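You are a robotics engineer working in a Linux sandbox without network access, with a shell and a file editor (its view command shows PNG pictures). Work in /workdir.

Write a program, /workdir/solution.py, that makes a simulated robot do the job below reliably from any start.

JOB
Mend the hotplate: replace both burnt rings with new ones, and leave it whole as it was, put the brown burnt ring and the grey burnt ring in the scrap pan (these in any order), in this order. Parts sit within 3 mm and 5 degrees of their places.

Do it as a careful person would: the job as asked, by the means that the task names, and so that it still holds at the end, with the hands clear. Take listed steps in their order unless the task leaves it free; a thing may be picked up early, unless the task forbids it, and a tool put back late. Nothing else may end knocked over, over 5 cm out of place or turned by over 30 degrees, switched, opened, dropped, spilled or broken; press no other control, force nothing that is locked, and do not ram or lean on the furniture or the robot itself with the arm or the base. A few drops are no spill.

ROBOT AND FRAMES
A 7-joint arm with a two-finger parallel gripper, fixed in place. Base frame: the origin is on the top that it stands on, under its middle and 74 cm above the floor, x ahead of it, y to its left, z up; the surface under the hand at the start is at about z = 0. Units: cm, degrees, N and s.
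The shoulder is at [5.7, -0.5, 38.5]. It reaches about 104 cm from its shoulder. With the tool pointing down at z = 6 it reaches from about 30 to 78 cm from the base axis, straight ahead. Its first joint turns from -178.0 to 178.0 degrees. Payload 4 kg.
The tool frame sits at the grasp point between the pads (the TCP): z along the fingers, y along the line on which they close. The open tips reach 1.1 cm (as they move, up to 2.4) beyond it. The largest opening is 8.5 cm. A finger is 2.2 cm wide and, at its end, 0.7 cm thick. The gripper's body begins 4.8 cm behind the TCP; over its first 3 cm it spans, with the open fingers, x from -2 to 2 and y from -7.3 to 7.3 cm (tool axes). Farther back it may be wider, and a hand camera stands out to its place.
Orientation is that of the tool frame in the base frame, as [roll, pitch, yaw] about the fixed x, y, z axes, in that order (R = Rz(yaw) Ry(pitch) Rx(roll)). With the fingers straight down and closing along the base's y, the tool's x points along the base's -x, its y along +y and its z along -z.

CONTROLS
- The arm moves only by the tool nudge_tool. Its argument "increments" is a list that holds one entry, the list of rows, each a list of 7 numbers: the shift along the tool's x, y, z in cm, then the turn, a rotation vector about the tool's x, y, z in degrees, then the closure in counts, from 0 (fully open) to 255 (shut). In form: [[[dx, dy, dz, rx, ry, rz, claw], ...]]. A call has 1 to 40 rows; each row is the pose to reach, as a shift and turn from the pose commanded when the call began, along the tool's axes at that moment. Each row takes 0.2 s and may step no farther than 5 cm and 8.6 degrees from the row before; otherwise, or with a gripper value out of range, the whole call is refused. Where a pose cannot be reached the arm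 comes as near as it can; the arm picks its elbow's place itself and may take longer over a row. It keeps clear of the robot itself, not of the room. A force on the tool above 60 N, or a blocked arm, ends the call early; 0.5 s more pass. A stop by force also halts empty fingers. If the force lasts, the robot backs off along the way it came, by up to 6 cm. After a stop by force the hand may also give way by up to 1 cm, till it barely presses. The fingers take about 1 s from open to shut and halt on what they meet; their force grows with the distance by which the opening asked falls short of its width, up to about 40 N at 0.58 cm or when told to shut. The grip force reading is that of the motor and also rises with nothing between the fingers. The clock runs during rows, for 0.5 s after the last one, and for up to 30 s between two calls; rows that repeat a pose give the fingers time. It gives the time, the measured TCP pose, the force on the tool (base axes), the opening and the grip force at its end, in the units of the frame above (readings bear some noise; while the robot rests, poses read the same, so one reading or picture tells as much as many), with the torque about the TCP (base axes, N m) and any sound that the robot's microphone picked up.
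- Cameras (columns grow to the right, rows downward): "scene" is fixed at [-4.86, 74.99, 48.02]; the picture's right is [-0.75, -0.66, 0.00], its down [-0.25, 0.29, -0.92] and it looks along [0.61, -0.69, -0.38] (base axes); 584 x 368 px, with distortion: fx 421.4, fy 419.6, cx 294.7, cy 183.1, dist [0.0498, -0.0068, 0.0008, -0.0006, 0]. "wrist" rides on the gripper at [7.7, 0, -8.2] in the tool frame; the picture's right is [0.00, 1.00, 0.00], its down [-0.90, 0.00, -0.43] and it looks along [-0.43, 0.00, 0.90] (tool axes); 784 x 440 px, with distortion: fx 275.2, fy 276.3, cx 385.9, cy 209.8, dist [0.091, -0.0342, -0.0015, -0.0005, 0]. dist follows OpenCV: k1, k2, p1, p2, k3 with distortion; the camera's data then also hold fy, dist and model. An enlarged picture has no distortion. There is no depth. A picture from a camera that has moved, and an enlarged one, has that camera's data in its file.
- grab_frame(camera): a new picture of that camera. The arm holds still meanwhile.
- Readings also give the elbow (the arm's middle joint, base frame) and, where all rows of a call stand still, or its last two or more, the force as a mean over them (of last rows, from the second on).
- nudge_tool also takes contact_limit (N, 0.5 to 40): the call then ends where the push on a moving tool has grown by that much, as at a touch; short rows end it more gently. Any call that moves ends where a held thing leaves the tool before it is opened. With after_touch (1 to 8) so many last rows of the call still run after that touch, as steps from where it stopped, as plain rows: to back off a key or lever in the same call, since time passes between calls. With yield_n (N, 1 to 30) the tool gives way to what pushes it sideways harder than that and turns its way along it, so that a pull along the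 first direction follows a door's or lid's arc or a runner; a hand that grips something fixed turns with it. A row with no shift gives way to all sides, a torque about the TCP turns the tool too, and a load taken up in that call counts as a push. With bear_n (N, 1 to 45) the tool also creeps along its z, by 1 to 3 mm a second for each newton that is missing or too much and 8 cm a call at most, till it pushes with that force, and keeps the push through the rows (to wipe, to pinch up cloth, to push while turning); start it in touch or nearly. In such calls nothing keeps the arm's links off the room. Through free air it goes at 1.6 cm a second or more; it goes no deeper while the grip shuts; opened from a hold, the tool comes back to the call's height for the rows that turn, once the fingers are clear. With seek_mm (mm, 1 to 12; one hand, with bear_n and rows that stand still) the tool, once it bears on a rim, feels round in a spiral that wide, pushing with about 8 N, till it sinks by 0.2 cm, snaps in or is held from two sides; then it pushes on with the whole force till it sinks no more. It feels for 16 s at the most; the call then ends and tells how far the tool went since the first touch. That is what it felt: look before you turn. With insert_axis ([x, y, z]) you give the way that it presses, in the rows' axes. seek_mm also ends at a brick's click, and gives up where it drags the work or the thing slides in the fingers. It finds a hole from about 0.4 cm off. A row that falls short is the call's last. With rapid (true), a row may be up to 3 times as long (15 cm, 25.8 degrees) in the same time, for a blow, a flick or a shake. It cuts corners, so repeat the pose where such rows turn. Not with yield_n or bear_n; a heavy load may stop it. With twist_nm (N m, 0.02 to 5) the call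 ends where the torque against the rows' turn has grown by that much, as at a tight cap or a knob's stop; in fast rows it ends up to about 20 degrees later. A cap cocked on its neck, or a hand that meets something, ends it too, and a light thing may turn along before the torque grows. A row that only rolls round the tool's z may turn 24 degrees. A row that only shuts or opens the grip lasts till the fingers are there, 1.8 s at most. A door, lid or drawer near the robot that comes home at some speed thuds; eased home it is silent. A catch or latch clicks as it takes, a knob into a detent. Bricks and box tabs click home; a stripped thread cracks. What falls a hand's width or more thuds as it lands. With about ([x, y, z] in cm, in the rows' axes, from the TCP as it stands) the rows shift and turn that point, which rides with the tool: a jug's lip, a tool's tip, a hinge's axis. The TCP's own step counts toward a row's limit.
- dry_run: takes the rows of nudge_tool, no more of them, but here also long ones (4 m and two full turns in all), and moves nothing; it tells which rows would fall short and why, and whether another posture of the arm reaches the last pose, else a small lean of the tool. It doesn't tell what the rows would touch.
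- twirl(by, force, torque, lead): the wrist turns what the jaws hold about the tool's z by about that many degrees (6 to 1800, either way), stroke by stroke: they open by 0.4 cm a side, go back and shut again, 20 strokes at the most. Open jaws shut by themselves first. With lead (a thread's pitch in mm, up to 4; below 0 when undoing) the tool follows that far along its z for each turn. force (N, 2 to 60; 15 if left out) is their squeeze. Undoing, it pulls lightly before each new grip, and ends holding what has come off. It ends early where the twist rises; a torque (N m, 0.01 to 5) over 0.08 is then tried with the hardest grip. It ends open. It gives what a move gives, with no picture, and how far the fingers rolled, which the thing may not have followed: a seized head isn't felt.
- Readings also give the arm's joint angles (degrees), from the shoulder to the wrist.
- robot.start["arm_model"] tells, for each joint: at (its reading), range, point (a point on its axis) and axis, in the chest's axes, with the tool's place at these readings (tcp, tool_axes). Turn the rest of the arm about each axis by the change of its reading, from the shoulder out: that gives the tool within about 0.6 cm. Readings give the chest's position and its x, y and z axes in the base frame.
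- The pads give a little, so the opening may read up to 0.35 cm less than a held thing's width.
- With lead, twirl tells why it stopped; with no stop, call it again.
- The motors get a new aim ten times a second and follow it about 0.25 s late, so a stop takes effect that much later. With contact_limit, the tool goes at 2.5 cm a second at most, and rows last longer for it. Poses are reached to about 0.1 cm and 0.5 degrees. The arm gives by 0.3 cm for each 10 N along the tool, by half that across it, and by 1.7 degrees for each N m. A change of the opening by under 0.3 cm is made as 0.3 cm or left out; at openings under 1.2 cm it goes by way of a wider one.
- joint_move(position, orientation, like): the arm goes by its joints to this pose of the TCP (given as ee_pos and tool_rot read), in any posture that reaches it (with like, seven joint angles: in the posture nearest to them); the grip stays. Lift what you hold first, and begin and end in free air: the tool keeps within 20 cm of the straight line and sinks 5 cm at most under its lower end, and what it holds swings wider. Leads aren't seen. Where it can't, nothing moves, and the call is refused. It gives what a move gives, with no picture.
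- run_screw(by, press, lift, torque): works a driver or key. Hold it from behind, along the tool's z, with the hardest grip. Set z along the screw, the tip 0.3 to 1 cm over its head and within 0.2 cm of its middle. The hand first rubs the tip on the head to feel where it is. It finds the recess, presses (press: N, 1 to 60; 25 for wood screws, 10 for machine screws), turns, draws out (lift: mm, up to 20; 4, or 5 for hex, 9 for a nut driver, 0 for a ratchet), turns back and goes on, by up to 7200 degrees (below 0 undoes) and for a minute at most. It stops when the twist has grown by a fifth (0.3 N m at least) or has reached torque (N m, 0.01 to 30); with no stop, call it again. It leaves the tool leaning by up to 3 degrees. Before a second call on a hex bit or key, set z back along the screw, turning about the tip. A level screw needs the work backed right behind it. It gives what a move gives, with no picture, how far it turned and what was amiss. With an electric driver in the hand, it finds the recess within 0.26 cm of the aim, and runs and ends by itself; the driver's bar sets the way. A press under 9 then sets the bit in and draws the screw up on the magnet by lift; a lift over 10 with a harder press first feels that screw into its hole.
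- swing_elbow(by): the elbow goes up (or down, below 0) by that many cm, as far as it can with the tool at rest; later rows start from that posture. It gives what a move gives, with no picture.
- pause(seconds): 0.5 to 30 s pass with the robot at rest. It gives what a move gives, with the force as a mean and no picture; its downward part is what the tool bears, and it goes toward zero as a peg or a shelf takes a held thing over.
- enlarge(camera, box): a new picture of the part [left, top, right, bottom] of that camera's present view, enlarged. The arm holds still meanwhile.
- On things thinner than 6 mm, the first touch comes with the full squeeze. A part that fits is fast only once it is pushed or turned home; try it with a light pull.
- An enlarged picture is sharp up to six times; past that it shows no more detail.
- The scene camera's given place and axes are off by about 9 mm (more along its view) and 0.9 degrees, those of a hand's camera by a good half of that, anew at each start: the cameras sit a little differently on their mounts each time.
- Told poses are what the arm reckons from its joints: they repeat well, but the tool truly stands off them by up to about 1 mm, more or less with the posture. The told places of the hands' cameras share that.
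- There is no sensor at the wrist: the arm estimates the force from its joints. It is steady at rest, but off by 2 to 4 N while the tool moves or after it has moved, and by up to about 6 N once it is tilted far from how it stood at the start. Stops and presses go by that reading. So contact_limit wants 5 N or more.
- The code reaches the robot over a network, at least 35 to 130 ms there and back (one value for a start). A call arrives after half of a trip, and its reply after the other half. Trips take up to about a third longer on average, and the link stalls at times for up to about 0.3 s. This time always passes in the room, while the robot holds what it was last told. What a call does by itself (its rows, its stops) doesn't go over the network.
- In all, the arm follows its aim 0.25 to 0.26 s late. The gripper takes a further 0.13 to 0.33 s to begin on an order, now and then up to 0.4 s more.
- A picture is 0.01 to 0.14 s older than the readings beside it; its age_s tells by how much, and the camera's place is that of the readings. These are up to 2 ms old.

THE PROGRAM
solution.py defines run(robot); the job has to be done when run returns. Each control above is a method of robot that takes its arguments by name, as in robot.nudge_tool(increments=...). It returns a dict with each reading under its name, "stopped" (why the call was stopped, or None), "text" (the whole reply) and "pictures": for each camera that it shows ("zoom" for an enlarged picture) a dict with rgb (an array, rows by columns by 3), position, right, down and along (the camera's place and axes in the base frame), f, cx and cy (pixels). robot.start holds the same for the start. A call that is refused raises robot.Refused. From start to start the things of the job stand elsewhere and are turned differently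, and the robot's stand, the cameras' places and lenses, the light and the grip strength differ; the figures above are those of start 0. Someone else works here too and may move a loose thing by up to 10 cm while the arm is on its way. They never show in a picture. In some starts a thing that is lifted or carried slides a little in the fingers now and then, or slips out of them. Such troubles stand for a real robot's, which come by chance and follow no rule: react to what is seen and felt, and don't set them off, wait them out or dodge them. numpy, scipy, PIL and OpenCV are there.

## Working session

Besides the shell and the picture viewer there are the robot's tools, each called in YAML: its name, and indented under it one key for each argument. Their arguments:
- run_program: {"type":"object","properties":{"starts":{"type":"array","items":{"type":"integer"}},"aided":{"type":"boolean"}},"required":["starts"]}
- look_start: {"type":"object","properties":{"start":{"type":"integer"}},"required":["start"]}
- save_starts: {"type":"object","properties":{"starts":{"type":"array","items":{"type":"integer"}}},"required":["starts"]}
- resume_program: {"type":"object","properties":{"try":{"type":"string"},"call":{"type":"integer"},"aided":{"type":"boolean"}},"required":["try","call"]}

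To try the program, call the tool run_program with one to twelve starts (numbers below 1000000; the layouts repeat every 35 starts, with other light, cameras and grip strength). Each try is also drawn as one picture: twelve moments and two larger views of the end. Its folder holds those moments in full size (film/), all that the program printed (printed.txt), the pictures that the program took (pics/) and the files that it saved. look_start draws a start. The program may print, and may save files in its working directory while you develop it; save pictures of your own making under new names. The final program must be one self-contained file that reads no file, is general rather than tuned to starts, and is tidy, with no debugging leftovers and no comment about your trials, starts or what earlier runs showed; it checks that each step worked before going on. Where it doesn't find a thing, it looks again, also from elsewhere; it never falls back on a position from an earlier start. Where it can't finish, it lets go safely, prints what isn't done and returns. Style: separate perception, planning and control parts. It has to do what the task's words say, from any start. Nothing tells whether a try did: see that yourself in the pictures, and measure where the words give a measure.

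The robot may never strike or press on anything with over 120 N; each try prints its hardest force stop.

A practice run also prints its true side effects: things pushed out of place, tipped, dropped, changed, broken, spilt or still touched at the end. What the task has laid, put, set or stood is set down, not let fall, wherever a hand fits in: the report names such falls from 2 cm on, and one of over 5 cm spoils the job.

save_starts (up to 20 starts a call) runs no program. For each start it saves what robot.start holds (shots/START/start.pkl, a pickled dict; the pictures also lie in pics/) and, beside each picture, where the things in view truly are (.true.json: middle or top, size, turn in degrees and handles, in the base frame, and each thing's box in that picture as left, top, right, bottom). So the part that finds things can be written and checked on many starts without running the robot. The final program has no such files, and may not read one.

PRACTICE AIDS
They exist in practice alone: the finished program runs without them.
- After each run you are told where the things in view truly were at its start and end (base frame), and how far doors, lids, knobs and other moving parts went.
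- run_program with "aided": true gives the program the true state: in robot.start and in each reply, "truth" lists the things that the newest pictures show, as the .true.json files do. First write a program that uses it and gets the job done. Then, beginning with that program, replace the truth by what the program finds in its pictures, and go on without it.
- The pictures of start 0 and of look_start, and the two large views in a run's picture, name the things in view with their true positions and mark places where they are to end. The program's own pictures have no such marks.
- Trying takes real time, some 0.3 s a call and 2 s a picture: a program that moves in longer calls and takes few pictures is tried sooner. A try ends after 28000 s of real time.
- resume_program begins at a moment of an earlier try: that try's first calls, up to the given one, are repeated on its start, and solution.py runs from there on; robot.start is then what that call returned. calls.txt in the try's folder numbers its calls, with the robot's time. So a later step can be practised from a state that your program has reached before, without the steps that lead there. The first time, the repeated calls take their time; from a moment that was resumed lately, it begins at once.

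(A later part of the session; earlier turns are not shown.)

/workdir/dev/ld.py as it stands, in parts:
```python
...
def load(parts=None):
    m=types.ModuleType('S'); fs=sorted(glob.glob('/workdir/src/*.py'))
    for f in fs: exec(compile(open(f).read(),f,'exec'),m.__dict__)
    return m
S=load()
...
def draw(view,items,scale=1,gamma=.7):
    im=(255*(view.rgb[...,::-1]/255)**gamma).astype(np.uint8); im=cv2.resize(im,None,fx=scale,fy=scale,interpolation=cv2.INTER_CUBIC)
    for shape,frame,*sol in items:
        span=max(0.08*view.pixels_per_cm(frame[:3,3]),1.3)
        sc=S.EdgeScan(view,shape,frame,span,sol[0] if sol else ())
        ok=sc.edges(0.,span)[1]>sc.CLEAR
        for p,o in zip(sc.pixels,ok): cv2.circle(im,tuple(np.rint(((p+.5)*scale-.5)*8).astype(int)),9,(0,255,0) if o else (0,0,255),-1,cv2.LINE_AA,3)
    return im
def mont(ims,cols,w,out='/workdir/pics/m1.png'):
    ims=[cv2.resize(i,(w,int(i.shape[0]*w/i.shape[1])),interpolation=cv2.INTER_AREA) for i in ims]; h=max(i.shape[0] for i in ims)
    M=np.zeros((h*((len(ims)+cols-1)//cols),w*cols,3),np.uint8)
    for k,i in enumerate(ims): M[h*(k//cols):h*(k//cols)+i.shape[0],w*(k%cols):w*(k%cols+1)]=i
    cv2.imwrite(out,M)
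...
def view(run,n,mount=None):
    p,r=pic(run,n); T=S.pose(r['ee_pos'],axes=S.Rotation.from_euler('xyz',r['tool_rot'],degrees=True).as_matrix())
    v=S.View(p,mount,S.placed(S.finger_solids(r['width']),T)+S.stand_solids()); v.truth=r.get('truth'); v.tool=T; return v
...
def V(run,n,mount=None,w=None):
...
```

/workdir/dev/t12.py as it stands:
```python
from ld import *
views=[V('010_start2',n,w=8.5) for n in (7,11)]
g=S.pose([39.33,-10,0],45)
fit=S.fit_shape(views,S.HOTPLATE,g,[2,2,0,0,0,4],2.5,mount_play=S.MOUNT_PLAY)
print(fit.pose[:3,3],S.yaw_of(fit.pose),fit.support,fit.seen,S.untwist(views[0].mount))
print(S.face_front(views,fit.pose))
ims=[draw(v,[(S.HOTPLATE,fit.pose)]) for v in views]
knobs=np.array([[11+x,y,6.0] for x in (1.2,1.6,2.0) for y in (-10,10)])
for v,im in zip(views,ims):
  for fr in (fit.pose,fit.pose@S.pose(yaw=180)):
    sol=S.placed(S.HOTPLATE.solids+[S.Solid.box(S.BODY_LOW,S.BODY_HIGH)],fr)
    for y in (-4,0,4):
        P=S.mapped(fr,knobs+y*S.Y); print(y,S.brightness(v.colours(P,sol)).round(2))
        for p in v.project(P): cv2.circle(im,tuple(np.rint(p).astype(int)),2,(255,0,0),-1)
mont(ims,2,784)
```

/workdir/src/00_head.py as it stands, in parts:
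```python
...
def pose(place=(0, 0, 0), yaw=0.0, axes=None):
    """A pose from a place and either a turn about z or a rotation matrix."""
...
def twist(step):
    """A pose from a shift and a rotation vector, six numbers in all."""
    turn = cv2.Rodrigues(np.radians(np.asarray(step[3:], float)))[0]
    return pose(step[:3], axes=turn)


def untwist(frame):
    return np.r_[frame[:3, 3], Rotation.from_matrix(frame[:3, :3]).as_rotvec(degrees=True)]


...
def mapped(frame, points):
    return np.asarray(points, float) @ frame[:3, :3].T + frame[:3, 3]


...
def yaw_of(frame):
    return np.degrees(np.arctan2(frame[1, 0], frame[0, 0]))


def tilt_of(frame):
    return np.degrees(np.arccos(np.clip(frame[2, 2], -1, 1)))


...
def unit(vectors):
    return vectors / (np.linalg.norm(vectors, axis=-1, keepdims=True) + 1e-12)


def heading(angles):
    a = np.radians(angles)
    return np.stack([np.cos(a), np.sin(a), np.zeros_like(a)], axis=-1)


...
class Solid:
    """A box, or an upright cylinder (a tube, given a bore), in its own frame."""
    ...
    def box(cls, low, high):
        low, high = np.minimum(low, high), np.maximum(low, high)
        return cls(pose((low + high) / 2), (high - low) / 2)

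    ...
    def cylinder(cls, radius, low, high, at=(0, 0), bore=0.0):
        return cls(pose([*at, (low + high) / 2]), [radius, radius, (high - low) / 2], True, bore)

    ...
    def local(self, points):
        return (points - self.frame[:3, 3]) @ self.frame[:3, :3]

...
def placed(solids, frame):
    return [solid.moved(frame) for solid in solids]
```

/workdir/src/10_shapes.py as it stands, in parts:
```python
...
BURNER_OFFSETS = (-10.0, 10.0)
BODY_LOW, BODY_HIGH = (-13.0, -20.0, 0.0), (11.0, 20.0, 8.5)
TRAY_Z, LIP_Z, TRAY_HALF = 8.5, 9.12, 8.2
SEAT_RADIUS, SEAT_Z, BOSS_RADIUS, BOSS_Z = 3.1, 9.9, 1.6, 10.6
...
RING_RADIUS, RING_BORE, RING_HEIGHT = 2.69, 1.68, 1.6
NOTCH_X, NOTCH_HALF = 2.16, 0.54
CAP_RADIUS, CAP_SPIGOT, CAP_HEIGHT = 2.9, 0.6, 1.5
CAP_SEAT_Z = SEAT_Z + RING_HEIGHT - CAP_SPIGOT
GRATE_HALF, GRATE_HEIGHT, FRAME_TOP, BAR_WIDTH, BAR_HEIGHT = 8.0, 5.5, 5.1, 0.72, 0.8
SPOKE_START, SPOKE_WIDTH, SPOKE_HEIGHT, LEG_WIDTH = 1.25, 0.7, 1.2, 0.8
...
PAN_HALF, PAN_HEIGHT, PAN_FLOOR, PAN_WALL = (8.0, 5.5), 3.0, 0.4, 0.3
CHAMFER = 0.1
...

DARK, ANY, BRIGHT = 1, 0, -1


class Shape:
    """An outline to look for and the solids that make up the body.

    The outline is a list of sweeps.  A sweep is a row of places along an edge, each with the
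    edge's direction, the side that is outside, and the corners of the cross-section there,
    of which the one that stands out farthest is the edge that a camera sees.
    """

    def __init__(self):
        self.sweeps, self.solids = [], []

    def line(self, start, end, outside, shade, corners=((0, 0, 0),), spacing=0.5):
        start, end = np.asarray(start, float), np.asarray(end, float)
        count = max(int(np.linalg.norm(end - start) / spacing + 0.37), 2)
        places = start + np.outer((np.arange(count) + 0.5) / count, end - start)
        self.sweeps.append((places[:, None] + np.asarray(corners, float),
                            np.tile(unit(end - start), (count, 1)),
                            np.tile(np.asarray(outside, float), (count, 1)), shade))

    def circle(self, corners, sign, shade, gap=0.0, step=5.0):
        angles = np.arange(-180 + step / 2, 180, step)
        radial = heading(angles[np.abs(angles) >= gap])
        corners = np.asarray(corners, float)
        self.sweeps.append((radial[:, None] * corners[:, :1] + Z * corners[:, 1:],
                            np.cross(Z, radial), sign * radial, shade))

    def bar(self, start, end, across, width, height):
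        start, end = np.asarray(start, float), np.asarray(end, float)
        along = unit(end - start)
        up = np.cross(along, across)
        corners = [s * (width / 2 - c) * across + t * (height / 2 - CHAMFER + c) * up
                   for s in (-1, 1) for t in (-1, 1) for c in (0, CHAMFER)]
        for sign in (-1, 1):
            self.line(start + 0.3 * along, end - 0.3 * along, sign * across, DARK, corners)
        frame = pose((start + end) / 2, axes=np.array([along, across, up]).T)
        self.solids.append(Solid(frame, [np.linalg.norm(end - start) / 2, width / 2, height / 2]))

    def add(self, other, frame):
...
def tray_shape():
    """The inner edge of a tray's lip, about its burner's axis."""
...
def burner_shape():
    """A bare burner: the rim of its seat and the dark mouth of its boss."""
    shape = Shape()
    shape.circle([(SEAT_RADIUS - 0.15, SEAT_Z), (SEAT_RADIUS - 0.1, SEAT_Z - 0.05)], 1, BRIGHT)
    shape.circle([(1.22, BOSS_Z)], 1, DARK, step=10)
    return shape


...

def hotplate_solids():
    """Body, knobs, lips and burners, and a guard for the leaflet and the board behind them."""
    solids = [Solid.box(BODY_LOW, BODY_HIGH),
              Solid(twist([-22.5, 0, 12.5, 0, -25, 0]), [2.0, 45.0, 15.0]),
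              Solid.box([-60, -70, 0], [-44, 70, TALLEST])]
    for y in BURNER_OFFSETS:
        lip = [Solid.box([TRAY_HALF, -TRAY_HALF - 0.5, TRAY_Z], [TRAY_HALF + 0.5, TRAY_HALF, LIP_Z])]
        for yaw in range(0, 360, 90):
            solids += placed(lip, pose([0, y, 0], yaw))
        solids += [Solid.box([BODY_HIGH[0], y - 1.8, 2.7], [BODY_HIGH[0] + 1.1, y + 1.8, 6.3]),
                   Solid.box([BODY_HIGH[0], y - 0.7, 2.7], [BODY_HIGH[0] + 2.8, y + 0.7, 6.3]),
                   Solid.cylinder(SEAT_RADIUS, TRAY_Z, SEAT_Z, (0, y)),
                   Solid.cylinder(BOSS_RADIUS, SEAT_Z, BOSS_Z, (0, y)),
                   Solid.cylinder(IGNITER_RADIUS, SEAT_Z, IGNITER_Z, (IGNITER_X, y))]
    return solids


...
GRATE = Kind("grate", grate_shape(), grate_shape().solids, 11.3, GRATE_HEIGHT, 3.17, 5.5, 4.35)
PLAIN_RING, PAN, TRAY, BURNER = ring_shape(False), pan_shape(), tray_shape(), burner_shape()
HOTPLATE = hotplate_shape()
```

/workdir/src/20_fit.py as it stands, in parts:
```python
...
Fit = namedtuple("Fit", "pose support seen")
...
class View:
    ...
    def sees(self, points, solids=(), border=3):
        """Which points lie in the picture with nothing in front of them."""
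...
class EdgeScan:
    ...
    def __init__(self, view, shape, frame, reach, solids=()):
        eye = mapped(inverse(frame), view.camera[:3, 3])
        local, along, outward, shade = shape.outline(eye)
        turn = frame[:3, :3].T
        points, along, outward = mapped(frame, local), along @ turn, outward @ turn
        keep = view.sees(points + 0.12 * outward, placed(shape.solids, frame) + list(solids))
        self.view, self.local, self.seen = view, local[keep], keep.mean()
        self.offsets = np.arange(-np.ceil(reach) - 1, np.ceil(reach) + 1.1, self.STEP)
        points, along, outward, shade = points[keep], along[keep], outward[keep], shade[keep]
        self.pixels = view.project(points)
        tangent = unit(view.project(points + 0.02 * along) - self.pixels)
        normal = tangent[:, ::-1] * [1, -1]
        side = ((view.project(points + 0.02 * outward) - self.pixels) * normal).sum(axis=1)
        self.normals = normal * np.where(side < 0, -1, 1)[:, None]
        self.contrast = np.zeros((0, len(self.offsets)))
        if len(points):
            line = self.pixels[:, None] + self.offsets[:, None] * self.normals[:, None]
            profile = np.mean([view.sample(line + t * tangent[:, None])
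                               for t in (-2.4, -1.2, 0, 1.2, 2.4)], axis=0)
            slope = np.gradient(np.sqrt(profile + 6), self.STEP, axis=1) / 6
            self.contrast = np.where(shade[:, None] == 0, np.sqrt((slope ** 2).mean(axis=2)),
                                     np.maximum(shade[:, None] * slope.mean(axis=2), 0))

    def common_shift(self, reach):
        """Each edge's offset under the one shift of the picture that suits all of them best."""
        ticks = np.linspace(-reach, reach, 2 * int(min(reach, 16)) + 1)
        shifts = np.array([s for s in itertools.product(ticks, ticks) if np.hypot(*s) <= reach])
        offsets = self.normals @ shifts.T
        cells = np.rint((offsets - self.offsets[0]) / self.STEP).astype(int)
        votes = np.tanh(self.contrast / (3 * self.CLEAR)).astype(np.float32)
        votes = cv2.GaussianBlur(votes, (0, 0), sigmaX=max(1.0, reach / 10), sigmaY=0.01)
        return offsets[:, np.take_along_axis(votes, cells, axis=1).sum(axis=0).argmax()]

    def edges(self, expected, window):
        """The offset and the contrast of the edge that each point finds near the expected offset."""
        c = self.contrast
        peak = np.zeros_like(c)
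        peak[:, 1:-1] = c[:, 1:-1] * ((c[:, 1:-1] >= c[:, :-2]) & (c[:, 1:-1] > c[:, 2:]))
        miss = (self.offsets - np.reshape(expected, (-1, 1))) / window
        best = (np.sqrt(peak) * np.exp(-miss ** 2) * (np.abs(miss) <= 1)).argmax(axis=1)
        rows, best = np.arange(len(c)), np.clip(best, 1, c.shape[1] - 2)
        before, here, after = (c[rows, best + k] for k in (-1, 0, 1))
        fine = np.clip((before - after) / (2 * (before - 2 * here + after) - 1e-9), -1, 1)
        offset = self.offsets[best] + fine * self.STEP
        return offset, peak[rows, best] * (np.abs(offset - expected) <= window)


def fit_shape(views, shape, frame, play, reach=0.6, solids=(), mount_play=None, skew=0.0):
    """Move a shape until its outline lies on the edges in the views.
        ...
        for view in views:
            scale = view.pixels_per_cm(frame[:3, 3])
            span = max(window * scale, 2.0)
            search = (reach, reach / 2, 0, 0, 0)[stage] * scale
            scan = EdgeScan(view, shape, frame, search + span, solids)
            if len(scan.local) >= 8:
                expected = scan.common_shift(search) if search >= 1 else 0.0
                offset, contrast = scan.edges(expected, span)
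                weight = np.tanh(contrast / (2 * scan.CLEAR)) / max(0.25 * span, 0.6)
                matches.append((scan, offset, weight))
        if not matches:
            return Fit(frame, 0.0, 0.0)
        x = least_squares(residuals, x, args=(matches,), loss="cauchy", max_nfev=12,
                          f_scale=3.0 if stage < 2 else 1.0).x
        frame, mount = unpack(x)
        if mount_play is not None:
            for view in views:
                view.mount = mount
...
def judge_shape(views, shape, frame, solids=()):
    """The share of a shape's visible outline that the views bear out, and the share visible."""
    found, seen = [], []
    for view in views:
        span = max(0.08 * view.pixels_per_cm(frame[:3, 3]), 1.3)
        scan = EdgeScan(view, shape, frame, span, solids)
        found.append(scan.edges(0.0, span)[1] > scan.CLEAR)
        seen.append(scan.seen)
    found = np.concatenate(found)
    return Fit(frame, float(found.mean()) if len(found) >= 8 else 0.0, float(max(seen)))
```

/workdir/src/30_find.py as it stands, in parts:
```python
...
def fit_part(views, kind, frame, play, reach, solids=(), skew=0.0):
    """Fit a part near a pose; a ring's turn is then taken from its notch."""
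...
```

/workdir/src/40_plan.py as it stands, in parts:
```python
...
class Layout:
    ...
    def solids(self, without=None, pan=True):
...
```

View /workdir/pics/m1.png

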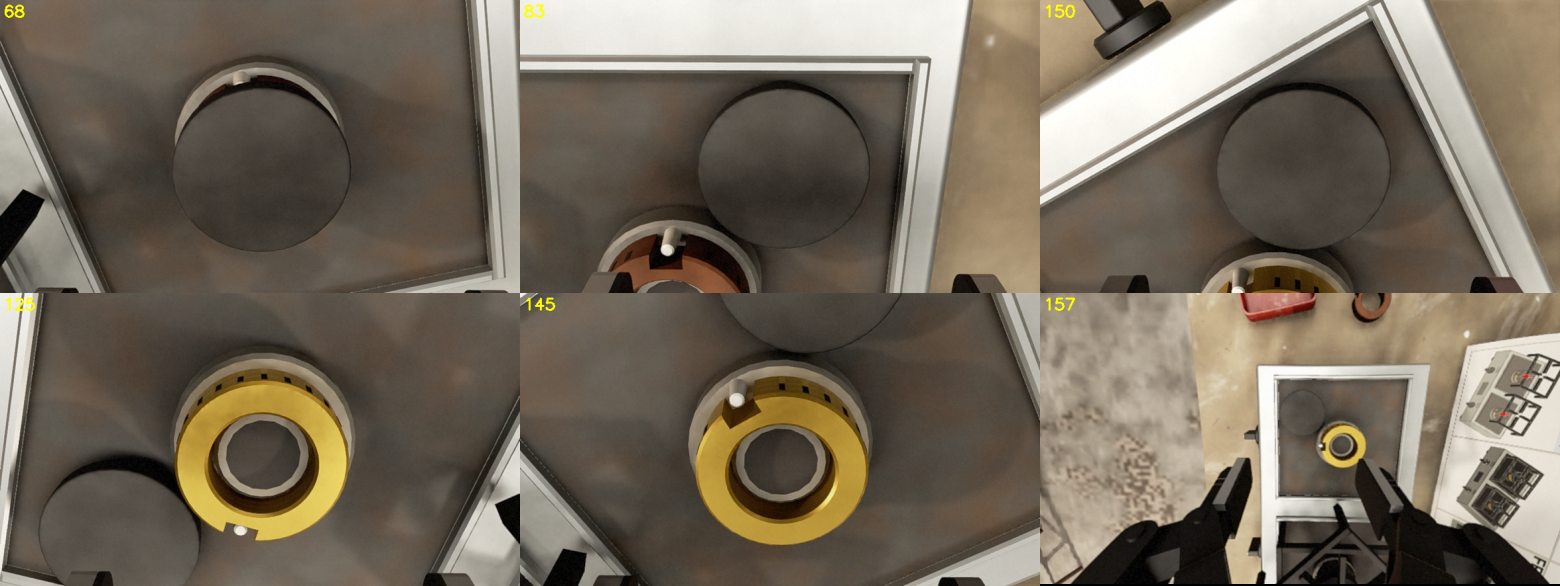

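```bash
cd /workdir && python3 -c "
import json
for t in json.load(open('shots/2/pics/000_wrist.true.json'))['things']: print(t)
"; cat runs/010_start11/printed.txt | cut -c1-300 | head -30
```

```text
{'name': 'new flame ring', 'centre': [31.6, 23.2, 0.8], 'size': [5.2, 5.2, 1.6], 'yaw': 121.0, 'tilt': 0, 'foot_top_z': [0.0, 1.6], 'box': [428, 20, 478, 77]}
{'name': 'burner cap', 'centre': [47.4, -16.3, 11.7], 'size': [5.8, 5.8, 1.5], 'yaw': 135.0, 'tilt': 0, 'foot_top_z': [10.9, 12.4], 'box': [47, 181, 115, 234]}
{'name': 'pan grate', 'centre': [47.4, -16.3, 11.3], 'size': [16.0, 16.0, 5.5], 'yaw': 135.0, 'tilt': 0, 'foot_top_z': [8.5, 14.0], 'box': [-34, 92, 209, 300]}
{'name': 'new flame ring', 'centre': [22.3, 19.3, 0.8], 'size': [5.2, 5.2, 1.6], 'yaw': 3.0, 'tilt': 0, 'foot_top_z': [0.0, 1.6], 'box': [397, -102, 453, -22]}
{'name': 'burner cap', 'centre': [33.2, -2.1, 11.7], 'size': [5.8, 5.8, 1.5], 'yaw': 135.0, 'tilt': 0, 'foot_top_z': [10.9, 12.4], 'box': [132, 13, 215, 96]}
{'name': 'pan grate', 'centre': [33.2, -2.1, 11.3], 'size': [16.0, 16.0, 5.5], 'yaw': 135.0, 'tilt': 0, 'foot_top_z': [8.5, 14.0], 'box': [18, -147, 321, 190]}
{'name': 'burnt ring', 'centre': [47.4, -16.3, 10.7], 'size': [5.2, 5.2, 1.6], 'yaw': 135.0, 'tilt': 0, 'foot_top_z': [9.9, 11.5], 'box': [75, 180, 126, 218]}
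{'name': 'burnt ring', 'centre': [33.2, -2.1, 10.7], 'size': [5.2, 5.2, 1.6], 'yaw': 135.0, 'tilt': 0, 'foot_top_z': [9.9, 11.5], 'box': [192, 25, 222, 90]}
{'name': 'scrap', 'top': [74.6, -25.9, 0.4], 'size': [15.4, 10.4], 'yaw': 147.0}
{'name': 'salvaged hotplate right knob', 'centre': [41.8, 6.4, 4.5], 'handles': [[42.4, 7.1, 4.5]], 'moves': 'turns', 'axis': [-0.71, -0.71, 0.0], 'pivot': [41.0, 5.7, 4.5], 'now': 0.0, 'shut_open': [0.0, 90.0], 'box': [297, 129, 327, 158]}
{'name': 'salvaged hotplate', 'centre': [39.6, -9.9, 5.6], 'size': [40.0, 24.0, 11.1], 'yaw': 135.0, 'tilt': 0, 'foot_top_z': [0.0, 11.1], 'box': [-13, -147, 362, 293]}
{'name': 'salvaged hotplate left knob', 'centre': [55.9, -7.7, 4.5], 'handles': [[56.6, -7.1, 4.5]], 'moves': 'turns', 'axis': [-0.71, -0.71, 0.0], 'pivot': [55.2, -8.5, 4.5], 'now': 0.0, 'shut_open': [0.0, 90.0], 'box': [210, 228, 241, 255]}
Not done: the cap was not found again
```

```bash
cd /workdir && cp -r src dev/src_010 && python3 - <<'E'
import re
p='src/10_shapes.py'; s=open(p).read()
a=s.index('DARK, ANY, BRIGHT = 1, 0, -1'); b=s.index('def hotplate_solids')
s=s[:a]+'''DARK, ANY, BRIGHT = 1, 0, -1

# An edge in a cross-section: its corners (outwards, upwards), of which a camera sees the one that
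# stands out farthest; how the inside looks against the outside; and how exact a mark it is.
Edge = namedtuple("Edge", "corners shade trust", defaults=(1.0,))


def wall_edges(low, high, shade):
    """The outline of an upright wall with chamfers, and the rim of the face on top of it."""
    outline = Edge([(-CHAMFER, high), (0, high - CHAMFER), (0, low + CHAMFER), (-CHAMFER, low)], shade)
    if shade == DARK:
        return [outline, Edge([(-CHAMFER, high)], BRIGHT, 0.6)]
    return [outline, Edge([(-CHAMFER / 2, high - CHAMFER / 2)], ANY, 0.4)]


class Shape:
    """Edges to look for, swept along rows of numbered spots, and the solids of the body."""

    def __init__(self):
        self.sweeps, self.solids, self.spots = [], [], 0

    def sweep(self, places, outside, edges):
        spots = self.spots + np.arange(len(places))
        self.spots += len(places)
        for edge in edges:
            corners = np.asarray(edge.corners, float)
            points = places[:, None] + outside[:, None] * corners[:, :1] + Z * corners[:, 1:]
            self.sweeps.append((points, np.cross(Z, outside), outside, spots, edge))

    def line(self, middle, length, outside, edges, spacing=0.5):
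        count = max(int(length / spacing + 0.37), 2)
        steps = length * ((np.arange(count) + 0.5) / count - 0.5)
        self.sweep(middle + np.outer(steps, np.cross(Z, outside)), np.tile(outside, (count, 1)), edges)

    def circle(self, radius, sign, edges, gap=0.0, step=5.0):
        angles = np.arange(-180 + step / 2, 180, step)
        radial = heading(angles[np.abs(angles) >= gap])
        self.sweep(radial * radius, sign * radial, edges)

    def bar(self, middle, length, across, width, low, high):
        for out in (across, -across):
            self.line(middle + width / 2 * out, length - 0.6, out, wall_edges(low, high, DARK))
        half = width / 2 * across + length / 2 * np.cross(Z, across)
        self.solids.append(Solid.box(middle - half + low * Z, middle + half + high * Z))

    def add(self, other, frame):
        turn = frame[:3, :3].T
        self.sweeps += [(mapped(frame, points), along @ turn, outside @ turn, spots + self.spots, edge)
                        for points, along, outside, spots, edge in other.sweeps]
        self.solids += placed(other.solids, frame)
        self.spots += other.spots

    def outline(self, eye):
        """Points, directions, outward directions, spots, shades and trust of the edges as seen."""
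        rows = []
        for points, along, outside, spots, edge in self.sweeps:
            outward = unit(np.cross(along, points.mean(axis=1) - eye))
            outward *= np.where((outward * outside).sum(axis=1) < 0, -1, 1)[:, None]
            pick = (points * outward[:, None]).sum(axis=2).argmax(axis=1)
            rows.append((points[np.arange(len(pick)), pick], along, outward, spots,
                         np.full(len(pick), edge.shade), np.full(len(pick), edge.trust)))
        return [np.concatenate(column) for column in zip(*rows)]


def fourfold(quarter):
    shape = Shape()
    for yaw in range(0, 360, 90):
        shape.add(quarter, pose(yaw=yaw))
    return shape


def grate_shape():
    quarter, middle = Shape(), GRATE_HALF - BAR_WIDTH / 2
    quarter.bar(middle * X, 2 * GRATE_HALF, X, BAR_WIDTH, FRAME_TOP - BAR_HEIGHT, FRAME_TOP)
    quarter.bar((SPOKE_START + middle) / 2 * X, middle - SPOKE_START, Y, SPOKE_WIDTH,
                GRATE_HEIGHT - SPOKE_HEIGHT, GRATE_HEIGHT)
    quarter.solids.append(Solid(pose([middle, middle, (FRAME_TOP - BAR_HEIGHT) / 2]),
                                [LEG_WIDTH / 2, LEG_WIDTH / 2, (FRAME_TOP - BAR_HEIGHT) / 2]))
    return fourfold(quarter)


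def cap_shape():
    shape = Shape()
    shape.circle(CAP_RADIUS, 1, wall_edges(CAP_SPIGOT, CAP_HEIGHT, DARK))
    shape.solids.append(Solid.cylinder(CAP_RADIUS, CAP_SPIGOT, CAP_HEIGHT))
    return shape


def ring_shape(notched=True):
    shape, wall = Shape(), wall_edges(0, RING_HEIGHT, ANY)
    shape.circle(RING_RADIUS, 1, wall, gap=15 * notched)
    shape.circle(RING_BORE, -1, wall, step=7.5)
    if notched:
        rim = [Edge([(0, RING_HEIGHT)], ANY)]
        shape.line(NOTCH_X * X, 0.8, X, rim, spacing=0.1)
        for out in (Y, -Y):
            shape.line((NOTCH_X + 0.23) * X - NOTCH_HALF * out, 0.3, out, rim, spacing=0.04)
    return shape


def hotplate_shape():
    """The whole hotplate: its bright body, the lips of its trays and the grates in them."""
    shape, lip = Shape(), Shape()
    lip.line(TRAY_HALF * X, 2 * TRAY_HALF - 1, X, [Edge([(0, LIP_Z)], DARK)])
    for y in BURNER_OFFSETS:
        shape.add(fourfold(lip), pose([0, y, 0]))
        shape.add(grate_shape(), pose([0, y, TRAY_Z]))
        shape.solids.append(Solid.cylinder(CAP_RADIUS, TRAY_Z, CAP_SEAT_Z + CAP_HEIGHT, (0, y)))
    middle, half = np.add(BODY_HIGH, BODY_LOW) * (X + Y) / 2, np.subtract(BODY_HIGH, BODY_LOW) / 2
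    body = [Edge([(-0.3, TRAY_Z), (0, TRAY_Z - 0.3)], BRIGHT, 0.2)]
    for out in (X, Y, -X, -Y):
        shape.line(middle + half * out, 2 * abs(half @ np.cross(Z, out)) - 2, out, body, spacing=0.25)
    return shape


def pan_shape():
    """The pan's outline and walls."""
    shape = Shape()
    for along, across, length, width in ((X, Y, *PAN_HALF), (Y, X, *PAN_HALF[::-1])):
        for out in (across, -across):
            shape.line(width * out, 2 * length - 2.4, out, [Edge([(0, 0.2), (0, PAN_HEIGHT)], ANY)])
            shape.solids.append(Solid.box(width * out - length * along, (width - PAN_WALL) * out
                                          + length * along + PAN_HEIGHT * Z))
    return shape


'''+s[b:]
s=s.replace('''PLAIN_RING, PAN, TRAY, BURNER = ring_shape(False), pan_shape(), tray_shape(), burner_shape()
HOTPLATE = hotplate_shape()
''','''PLAIN_RING, PAN, HOTPLATE = ring_shape(False), pan_shape(), hotplate_shape()
''')
open(p,'w').write(s)
p='src/20_fit.py'; s=open(p).read()
s=s.replace('''        local, along, outward, shade = shape.outline(eye)
        turn = frame[:3, :3].T
        points, along, outward = mapped(frame, local), along @ turn, outward @ turn
        keep = view.sees(points + 0.12 * outward, placed(shape.solids, frame) + list(solids))
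        self.view, self.local, self.seen = view, local[keep], keep.mean()
''','''        local, along, outward, spots, shade, trust = shape.outline(eye)
        beside = mapped(frame, local + 0.12 * outward + 0.3 * unit(eye - local))
        keep = view.sees(beside, placed(shape.solids, frame) + list(solids))
        turn = frame[:3, :3].T
        points, along, outward = mapped(frame, local), along @ turn, outward @ turn
        self.view, self.local, self.spots, self.trust = view, local[keep], spots[keep], trust[keep]
''')
s=s.replace('''                weight = np.tanh(contrast / (2 * scan.CLEAR)) / max(0.25 * span, 0.6)
''','''                weight = scan.trust * np.tanh(contrast / (2 * scan.CLEAR)) / max(0.25 * span, 0.6)
''')
s=s.replace('''    found, seen = [], []
''','''    found, seen = [], []
''').replace('''        found.append(scan.edges(0.0, span)[1] > scan.CLEAR)
        seen.append(scan.seen)
    found = np.concatenate(found)
    return Fit(frame, float(found.mean()) if len(found) >= 8 else 0.0, float(max(seen)))
''','''        found.append(len(set(scan.spots[scan.edges(0.0, span)[1] > scan.CLEAR])))
        seen.append(len(set(scan.spots)))
    return Fit(frame, sum(found) / max(sum(seen), 8), max(seen) / shape.spots)
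''')
open(p,'w').write(s)
E
cd dev && python3 t12.py | head -1; cat > t13.py <<'E'
from ld import *
M=S.twist([-0.51,0.22,0.56,-0.34,-0.11,-0.38]); H=S.pose([40.06,12.1,0],90); sol=S.placed(S.hotplate_solids(),H)
ims=[]
for n,k,p in [(68,S.CAP,S.pose([50.04,12.11,10.9],90)),(83,S.CAP,S.pose([53.94,17.01,8.5],90)),(150,S.CAP,S.pose([53.94,17.01,8.5],90)),(89,S.BURNT_RING,S.pose([50.04,12.11,9.9],90)),(103,S.BURNT_RING,S.pose([70.24,6.61,0],90)),(109,S.NEW_RING,S.pose([31.94,31.41,0],-68)),(125,S.NEW_RING,S.pose([50.04,12.11,9.9],90)),(145,S.NEW_RING,S.pose([50.04,12.11,9.9],90)),(47,S.GRATE,S.pose([50.04,12.11,8.5],90))]:
    v=V('010_start11',n,M,7.0)
    a=S.fit_part([v],k,p,[.7,.7,.5,8,8,5],1.0,sol); b=S.fit_part([v],k,p,[.7,.7,0,0,0,5],1.0,sol)
    print(n,k.name,*['%s y%.1f t%.1f s%.2f v%.2f'%((f.pose-p)[:3,3].round(2),S.yaw_of(f.pose),S.tilt_of(f.pose),f.support,f.seen) for f in (a,b)])
    ims.append(draw(v,[(k.shape if k is not S.BURNT_RING else S.PLAIN_RING,b.pose,sol)]))
mont(ims,3,520)
E
python3 t13.py
```

```text
[40.33529174 -8.81666736  0.        ] 44.508715206487814 0.4163602941176471 0.7792857142857142 [-0.36467692 -0.17969931  0.00169058 -0.08920154 -0.14440792  0.0187605 ]
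68 cap [-0.    0.03  0.09] y90.0 t2.1 s1.00 v1.00 [-0.01 -0.01  0.  ] y90.0 t0.0 s0.94 v1.00
83 cap [-0.06  0.05  0.09] y90.0 t2.9 s1.00 v1.00 [-0.03  0.04  0.  ] y90.0 t0.0 s0.86 v1.00
150 cap [-0.06  0.06  0.07] y90.1 t3.7 s1.00 v1.00 [-0.03  0.08  0.  ] y90.0 t0.0 s0.96 v1.00
89 burnt ring [-0.    0.04  0.12] y90.0 t1.9 s0.96 v1.00 [-0.03 -0.02  0.  ] y90.0 t0.0 s0.98 v1.00
103 burnt ring [-0.02  0.03  0.06] y90.0 t1.5 s1.00 v1.00 [-0.03 -0.    0.  ] y90.0 t0.0 s1.00 v1.00
109 new ring [ 0.08 -0.05 -0.  ] y-68.5 t1.7 s1.00 v1.00 [ 0.07 -0.05  0.  ] y-69.0 t0.0 s1.00 v1.00
125 new ring [ 0.06  0.03 -0.02] y89.2 t2.8 s1.00 v1.00 [0.02 0.01 0.  ] y89.8 t0.0 s1.00 v1.00
145 new ring [0.03 0.   0.1 ] y89.2 t1.7 s0.99 v1.00 [-0.03 -0.05  0.  ] y89.8 t0.0 s1.00 v1.00
47 grate [-0.01 -0.01 -0.01] y90.1 t0.2 s0.92 v0.96 [-0.01  0.    0.  ] y90.1 t0.0 s0.93 v0.96
```

View /workdir/pics/m1.png

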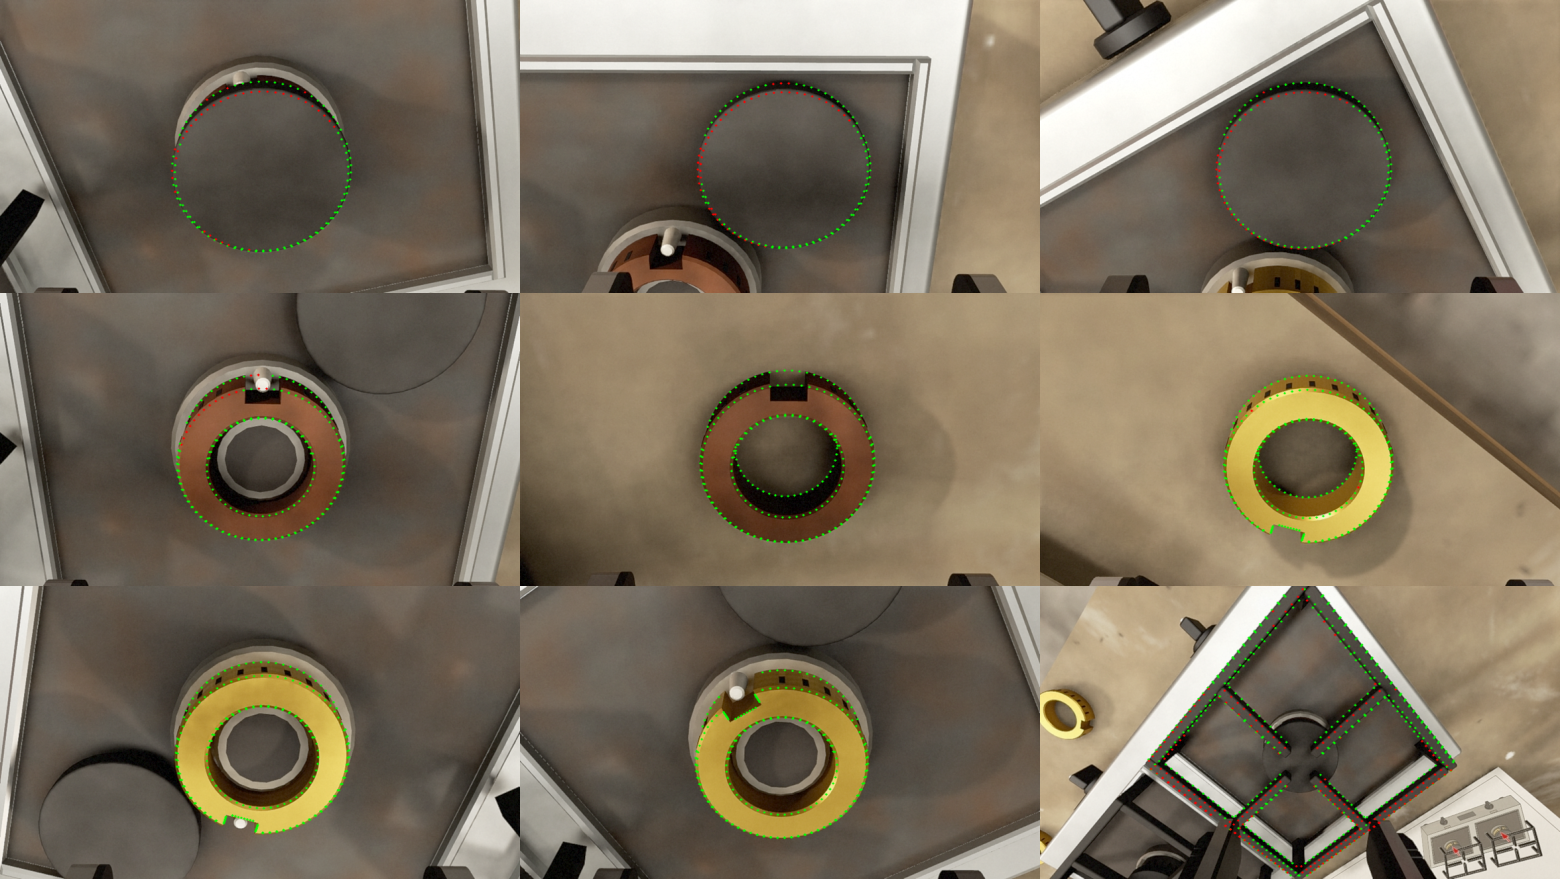

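```bash
cd /workdir/dev && cat > t12.py <<'E'
from ld import *
views=[V('010_start2',n,w=8.5) for n in (7,11)]
ims=[]
for g in (S.pose([39.33,-10,0],45),S.pose([40.3,-9.2,0],45)):
    for v in views: v.mount=np.eye(4)
    fit=S.fit_shape(views,S.HOTPLATE,g,[2,2,0,0,0,4],2.5,mount_play=S.MOUNT_PLAY)
    print(fit.pose[:3,3],S.yaw_of(fit.pose),fit.support,fit.seen,S.untwist(views[0].mount))
    ims+=[draw(v,[(S.HOTPLATE,fit.pose)],2) for v in views]
mont(ims[1::2],1,1500)
E
python3 t12.py
```

```text
[40.33529174 -8.81666736  0.        ] 44.508715206487814 0.4163602941176471 0.7792857142857142 [-0.36467692 -0.17969931  0.00169058 -0.08920154 -0.14440792  0.0187605 ]
[40.23233538 -8.7833123   0.        ] 44.52650809203748 0.4414080592867068 0.7764285714285715 [-0.9827366  -0.29165162  0.08705157 -0.35501093  0.52346869  0.28612141]
```

View /workdir/pics/m1.png

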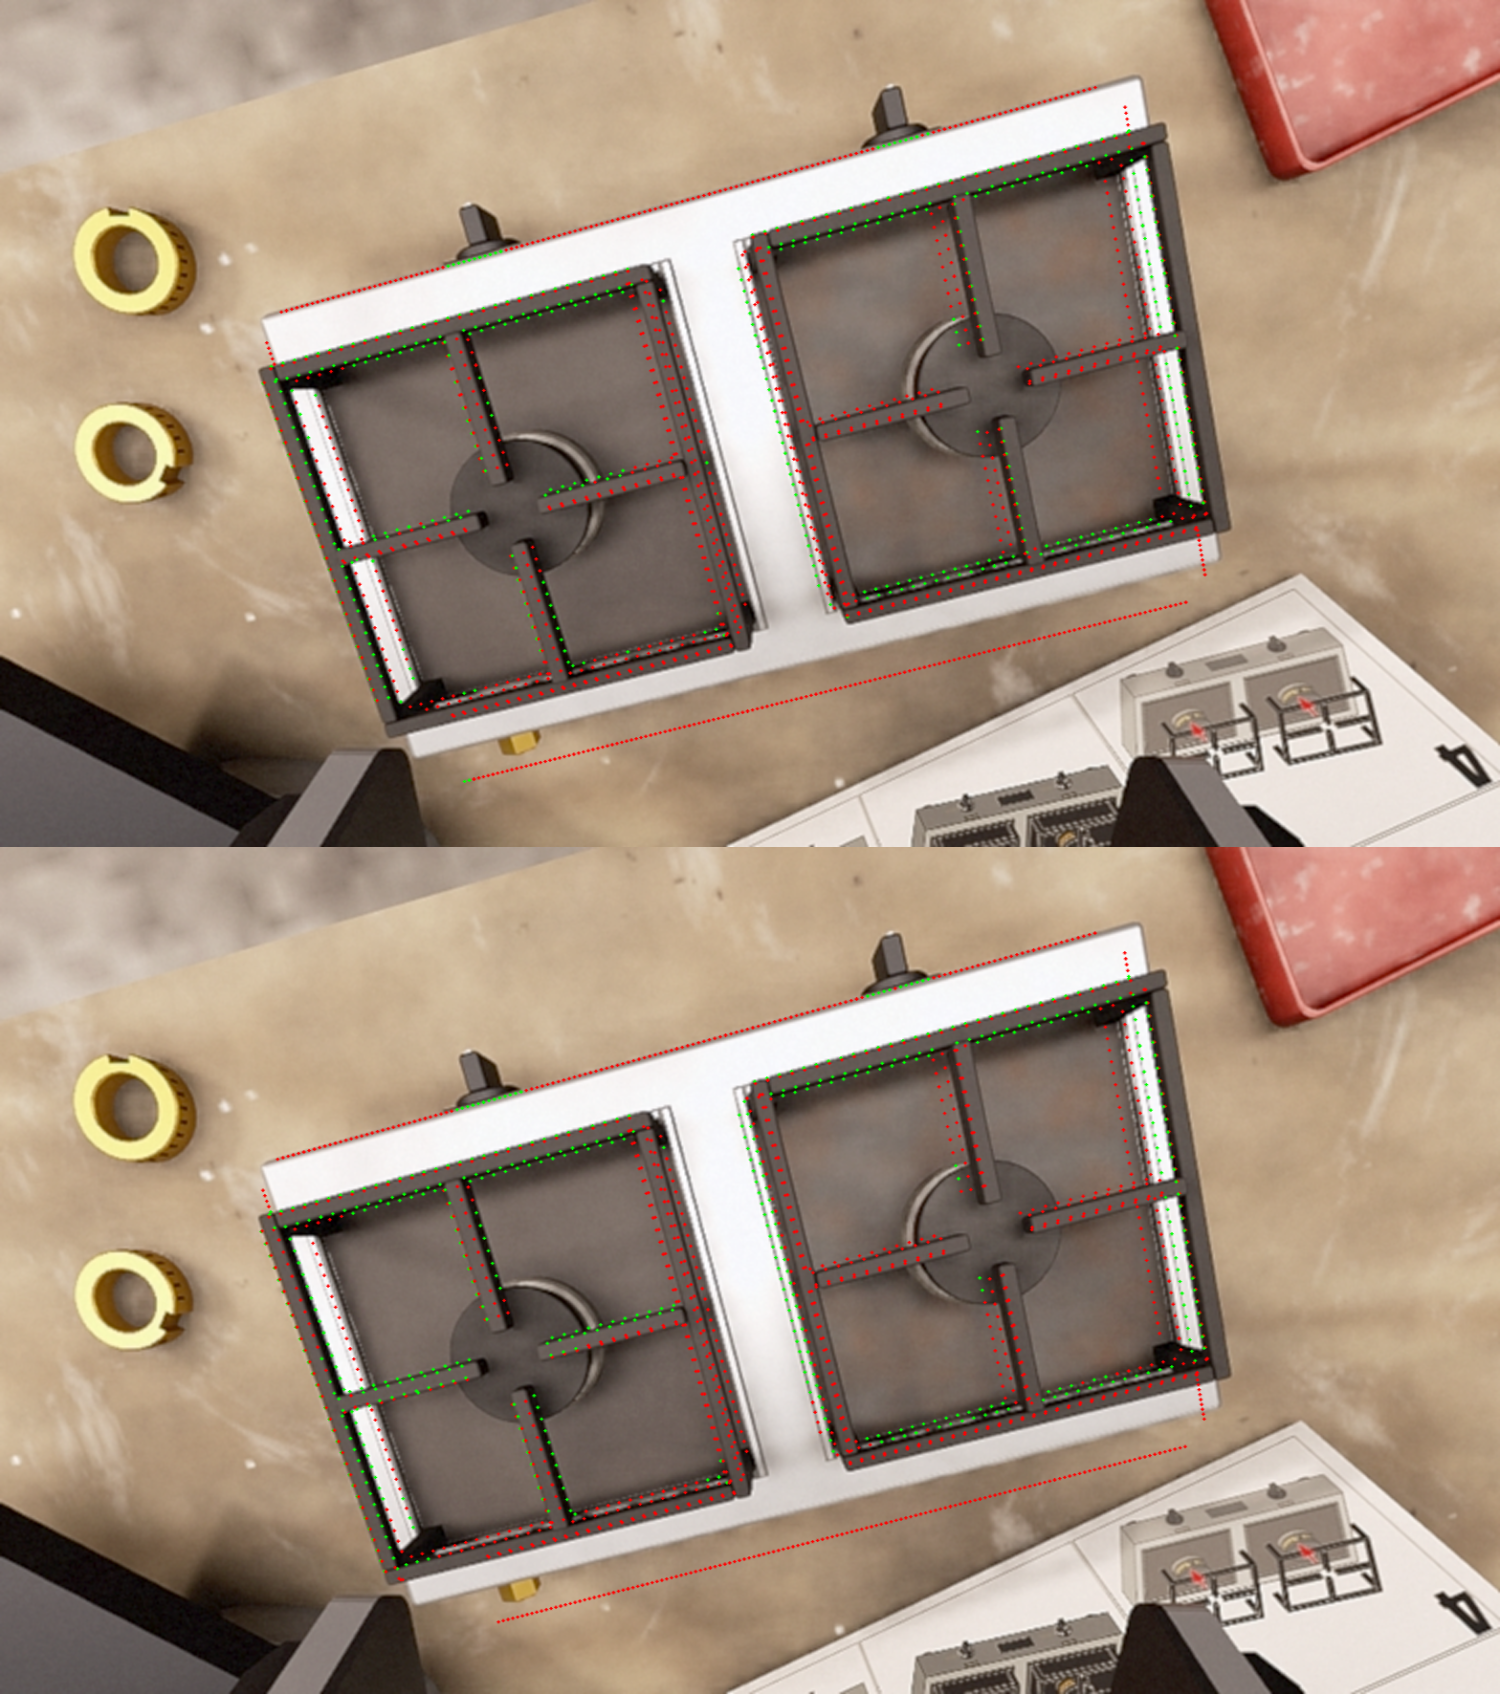

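```bash
cd /workdir && python3 - <<'E'
p='src/10_shapes.py'; s=open(p).read()
s=s.replace('''BODY_LOW, BODY_HIGH = (-13.0, -20.0, 0.0), (11.0, 20.0, 8.5)
''','''BODY_LOW, BODY_HIGH, INLET = (-11.0, -20.0, 0.0), (11.0, 20.0, 8.5), 2.0
''')
s=s.replace('''    middle, half = np.add(BODY_HIGH, BODY_LOW) * (X + Y) / 2, np.subtract(BODY_HIGH, BODY_LOW) / 2
    body = [Edge([(-0.3, TRAY_Z), (0, TRAY_Z - 0.3)], BRIGHT, 0.2)]
    for out in (X, Y, -X, -Y):
        shape.line(middle + half * out, 2 * abs(half @ np.cross(Z, out)) - 2, out, body, spacing=0.25)
''','''    for out in (X, Y, -X, -Y):
        shape.line(BODY_HIGH * out, 2 * abs(np.cross(Z, out) @ BODY_HIGH) - 2, out,
                   [Edge([(-0.15, TRAY_Z)], BRIGHT, 0.2)], spacing=0.25)
''')
s=s.replace('''    solids = [Solid.box(BODY_LOW, BODY_HIGH),
''','''    solids = [Solid.box(BODY_LOW - INLET * X, BODY_HIGH),
''')
open(p,'w').write(s)
p='src/20_fit.py'; s=open(p).read()
a=s.index('    def common_shift'); b=s.index('    def edges(self')
s=s[:a]+'''    def common_shift(self, reach):
        """Each edge's offset under the shift, slight turn and zoom that suits all of them best."""
        ticks = np.linspace(-reach, reach, 2 * int(min(reach, 16)) + 1)
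        shifts = np.array([s for s in itertools.product(ticks, ticks) if np.hypot(*s) <= reach])
        spokes = self.pixels - self.pixels.mean(axis=0)
        zoom, turn = (((way * self.normals).sum(axis=1)) for way in (spokes, spokes[:, ::-1] * [1, -1]))
        steps = int(np.linalg.norm(self.local.std(axis=0)) / 5)
        votes = np.tanh(self.contrast / (3 * self.CLEAR)).astype(np.float32)
        votes = cv2.GaussianBlur(votes, (0, 0), sigmaX=max(1.0, reach / 10), sigmaY=0.01)
        some, options = slice(None, None, len(votes) // 400 + 1), []
        for a, b in itertools.product(range(-steps, steps + 1), repeat=2):
            warp = 0.015 * a * zoom + 0.02 * b * turn
            offsets = self.normals[some] @ shifts.T + warp[some, None]
            cells = np.clip(np.rint((offsets - self.offsets[0]) / self.STEP), 0, votes.shape[1] - 1)
            score = np.take_along_axis(votes[some], cells.astype(int), axis=1).sum(axis=0)
            options.append((score.max(), self.normals @ shifts[score.argmax()] + warp))
        return max(options, key=lambda option: option[0])[1]

'''+s[b:]
open(p,'w').write(s)
E
cd dev; python3 t12.py; cat > t14.py <<'E'
from ld import *
M=S.twist([-0.51,0.22,0.56,-0.34,-0.11,-0.38]); H=S.pose([40.06,12.1,0],90); sol=S.placed(S.hotplate_solids(),H)
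for c in (0.1,0.07,0.05,0.03):
  S.CHAMFER=c; sh=S.cap_shape(); print(c)
  for n,p in [(68,S.pose([50.04,12.11,10.9],90)),(83,S.pose([53.94,17.01,8.5],90)),(150,S.pose([53.94,17.01,8.5],90))]:
    v=V('010_start11',n,M,7.0)
    a=S.fit_shape([v],sh,p,[.7,.7,.5,8,8,0],1.0,sol); b=S.fit_shape([v],sh,p,[.7,.7,0,0,0,0],1.0,sol)
    print(n,*['%s y%.1f t%.1f s%.2f v%.2f'%((f.pose-p)[:3,3].round(2),S.yaw_of(f.pose),S.tilt_of(f.pose),f.support,f.seen) for f in (a,b)])
E
python3 t14.py
```

```text
[40.45879308 -9.22381103  0.        ] 44.455465055841636 0.9342465753424658 0.791907514450867 [-0.01507576 -0.27743277  0.84140171 -0.16039399 -0.66395849 -0.1028162 ]
[40.45902996 -9.22364917  0.        ] 44.455079216442265 0.9333333333333333 0.791907514450867 [-0.00949665 -0.27699693  0.84217305 -0.15916142 -0.67297403 -0.10447588]
0.1
68 [-0.    0.03  0.09] y90.0 t2.1 s1.00 v1.00 [-0.01 -0.01  0.  ] y90.0 t0.0 s0.94 v1.00
83 [-0.06  0.05  0.09] y90.0 t2.9 s1.00 v1.00 [-0.03  0.04  0.  ] y90.0 t0.0 s0.86 v1.00
150 [-0.06  0.06  0.07] y90.1 t3.7 s1.00 v1.00 [-0.03  0.08  0.  ] y90.0 t0.0 s0.96 v1.00
0.07
68 [-0.01 -0.02 -0.02] y90.0 t1.6 s1.00 v1.00 [-0.01  0.    0.  ] y90.0 t0.0 s1.00 v1.00
83 [-0.05  0.04  0.04] y90.0 t1.9 s1.00 v1.00 [-0.04  0.05  0.  ] y90.0 t0.0 s1.00 v1.00
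150 [-0.06  0.06  0.02] y90.0 t2.2 s1.00 v1.00 [-0.03  0.09  0.  ] y90.0 t0.0 s1.00 v1.00
0.05
68 [-0.01 -0.03 -0.06] y90.0 t1.2 s1.00 v1.00 [-0.01  0.01  0.  ] y90.0 t0.0 s1.00 v1.00
83 [-0.05  0.03 -0.01] y90.0 t1.3 s1.00 v1.00 [-0.04  0.06  0.  ] y90.0 t0.0 s1.00 v1.00
150 [-0.05  0.06 -0.01] y90.0 t1.4 s1.00 v1.00 [-0.04  0.09  0.  ] y90.0 t0.0 s1.00 v1.00
0.03
68 [-0.02 -0.04 -0.1 ] y90.0 t0.6 s1.00 v1.00 [-0.01  0.01  0.  ] y90.0 t0.0 s1.00 v1.00
83 [-0.04  0.03 -0.05] y90.0 t0.7 s1.00 v1.00 [-0.04  0.06  0.  ] y90.0 t0.0 s1.00 v1.00
150 [-0.05  0.06 -0.05] y90.0 t0.7 s1.00 v1.00 [-0.04  0.09  0.  ] y90.0 t0.0 s1.00 v1.00
```

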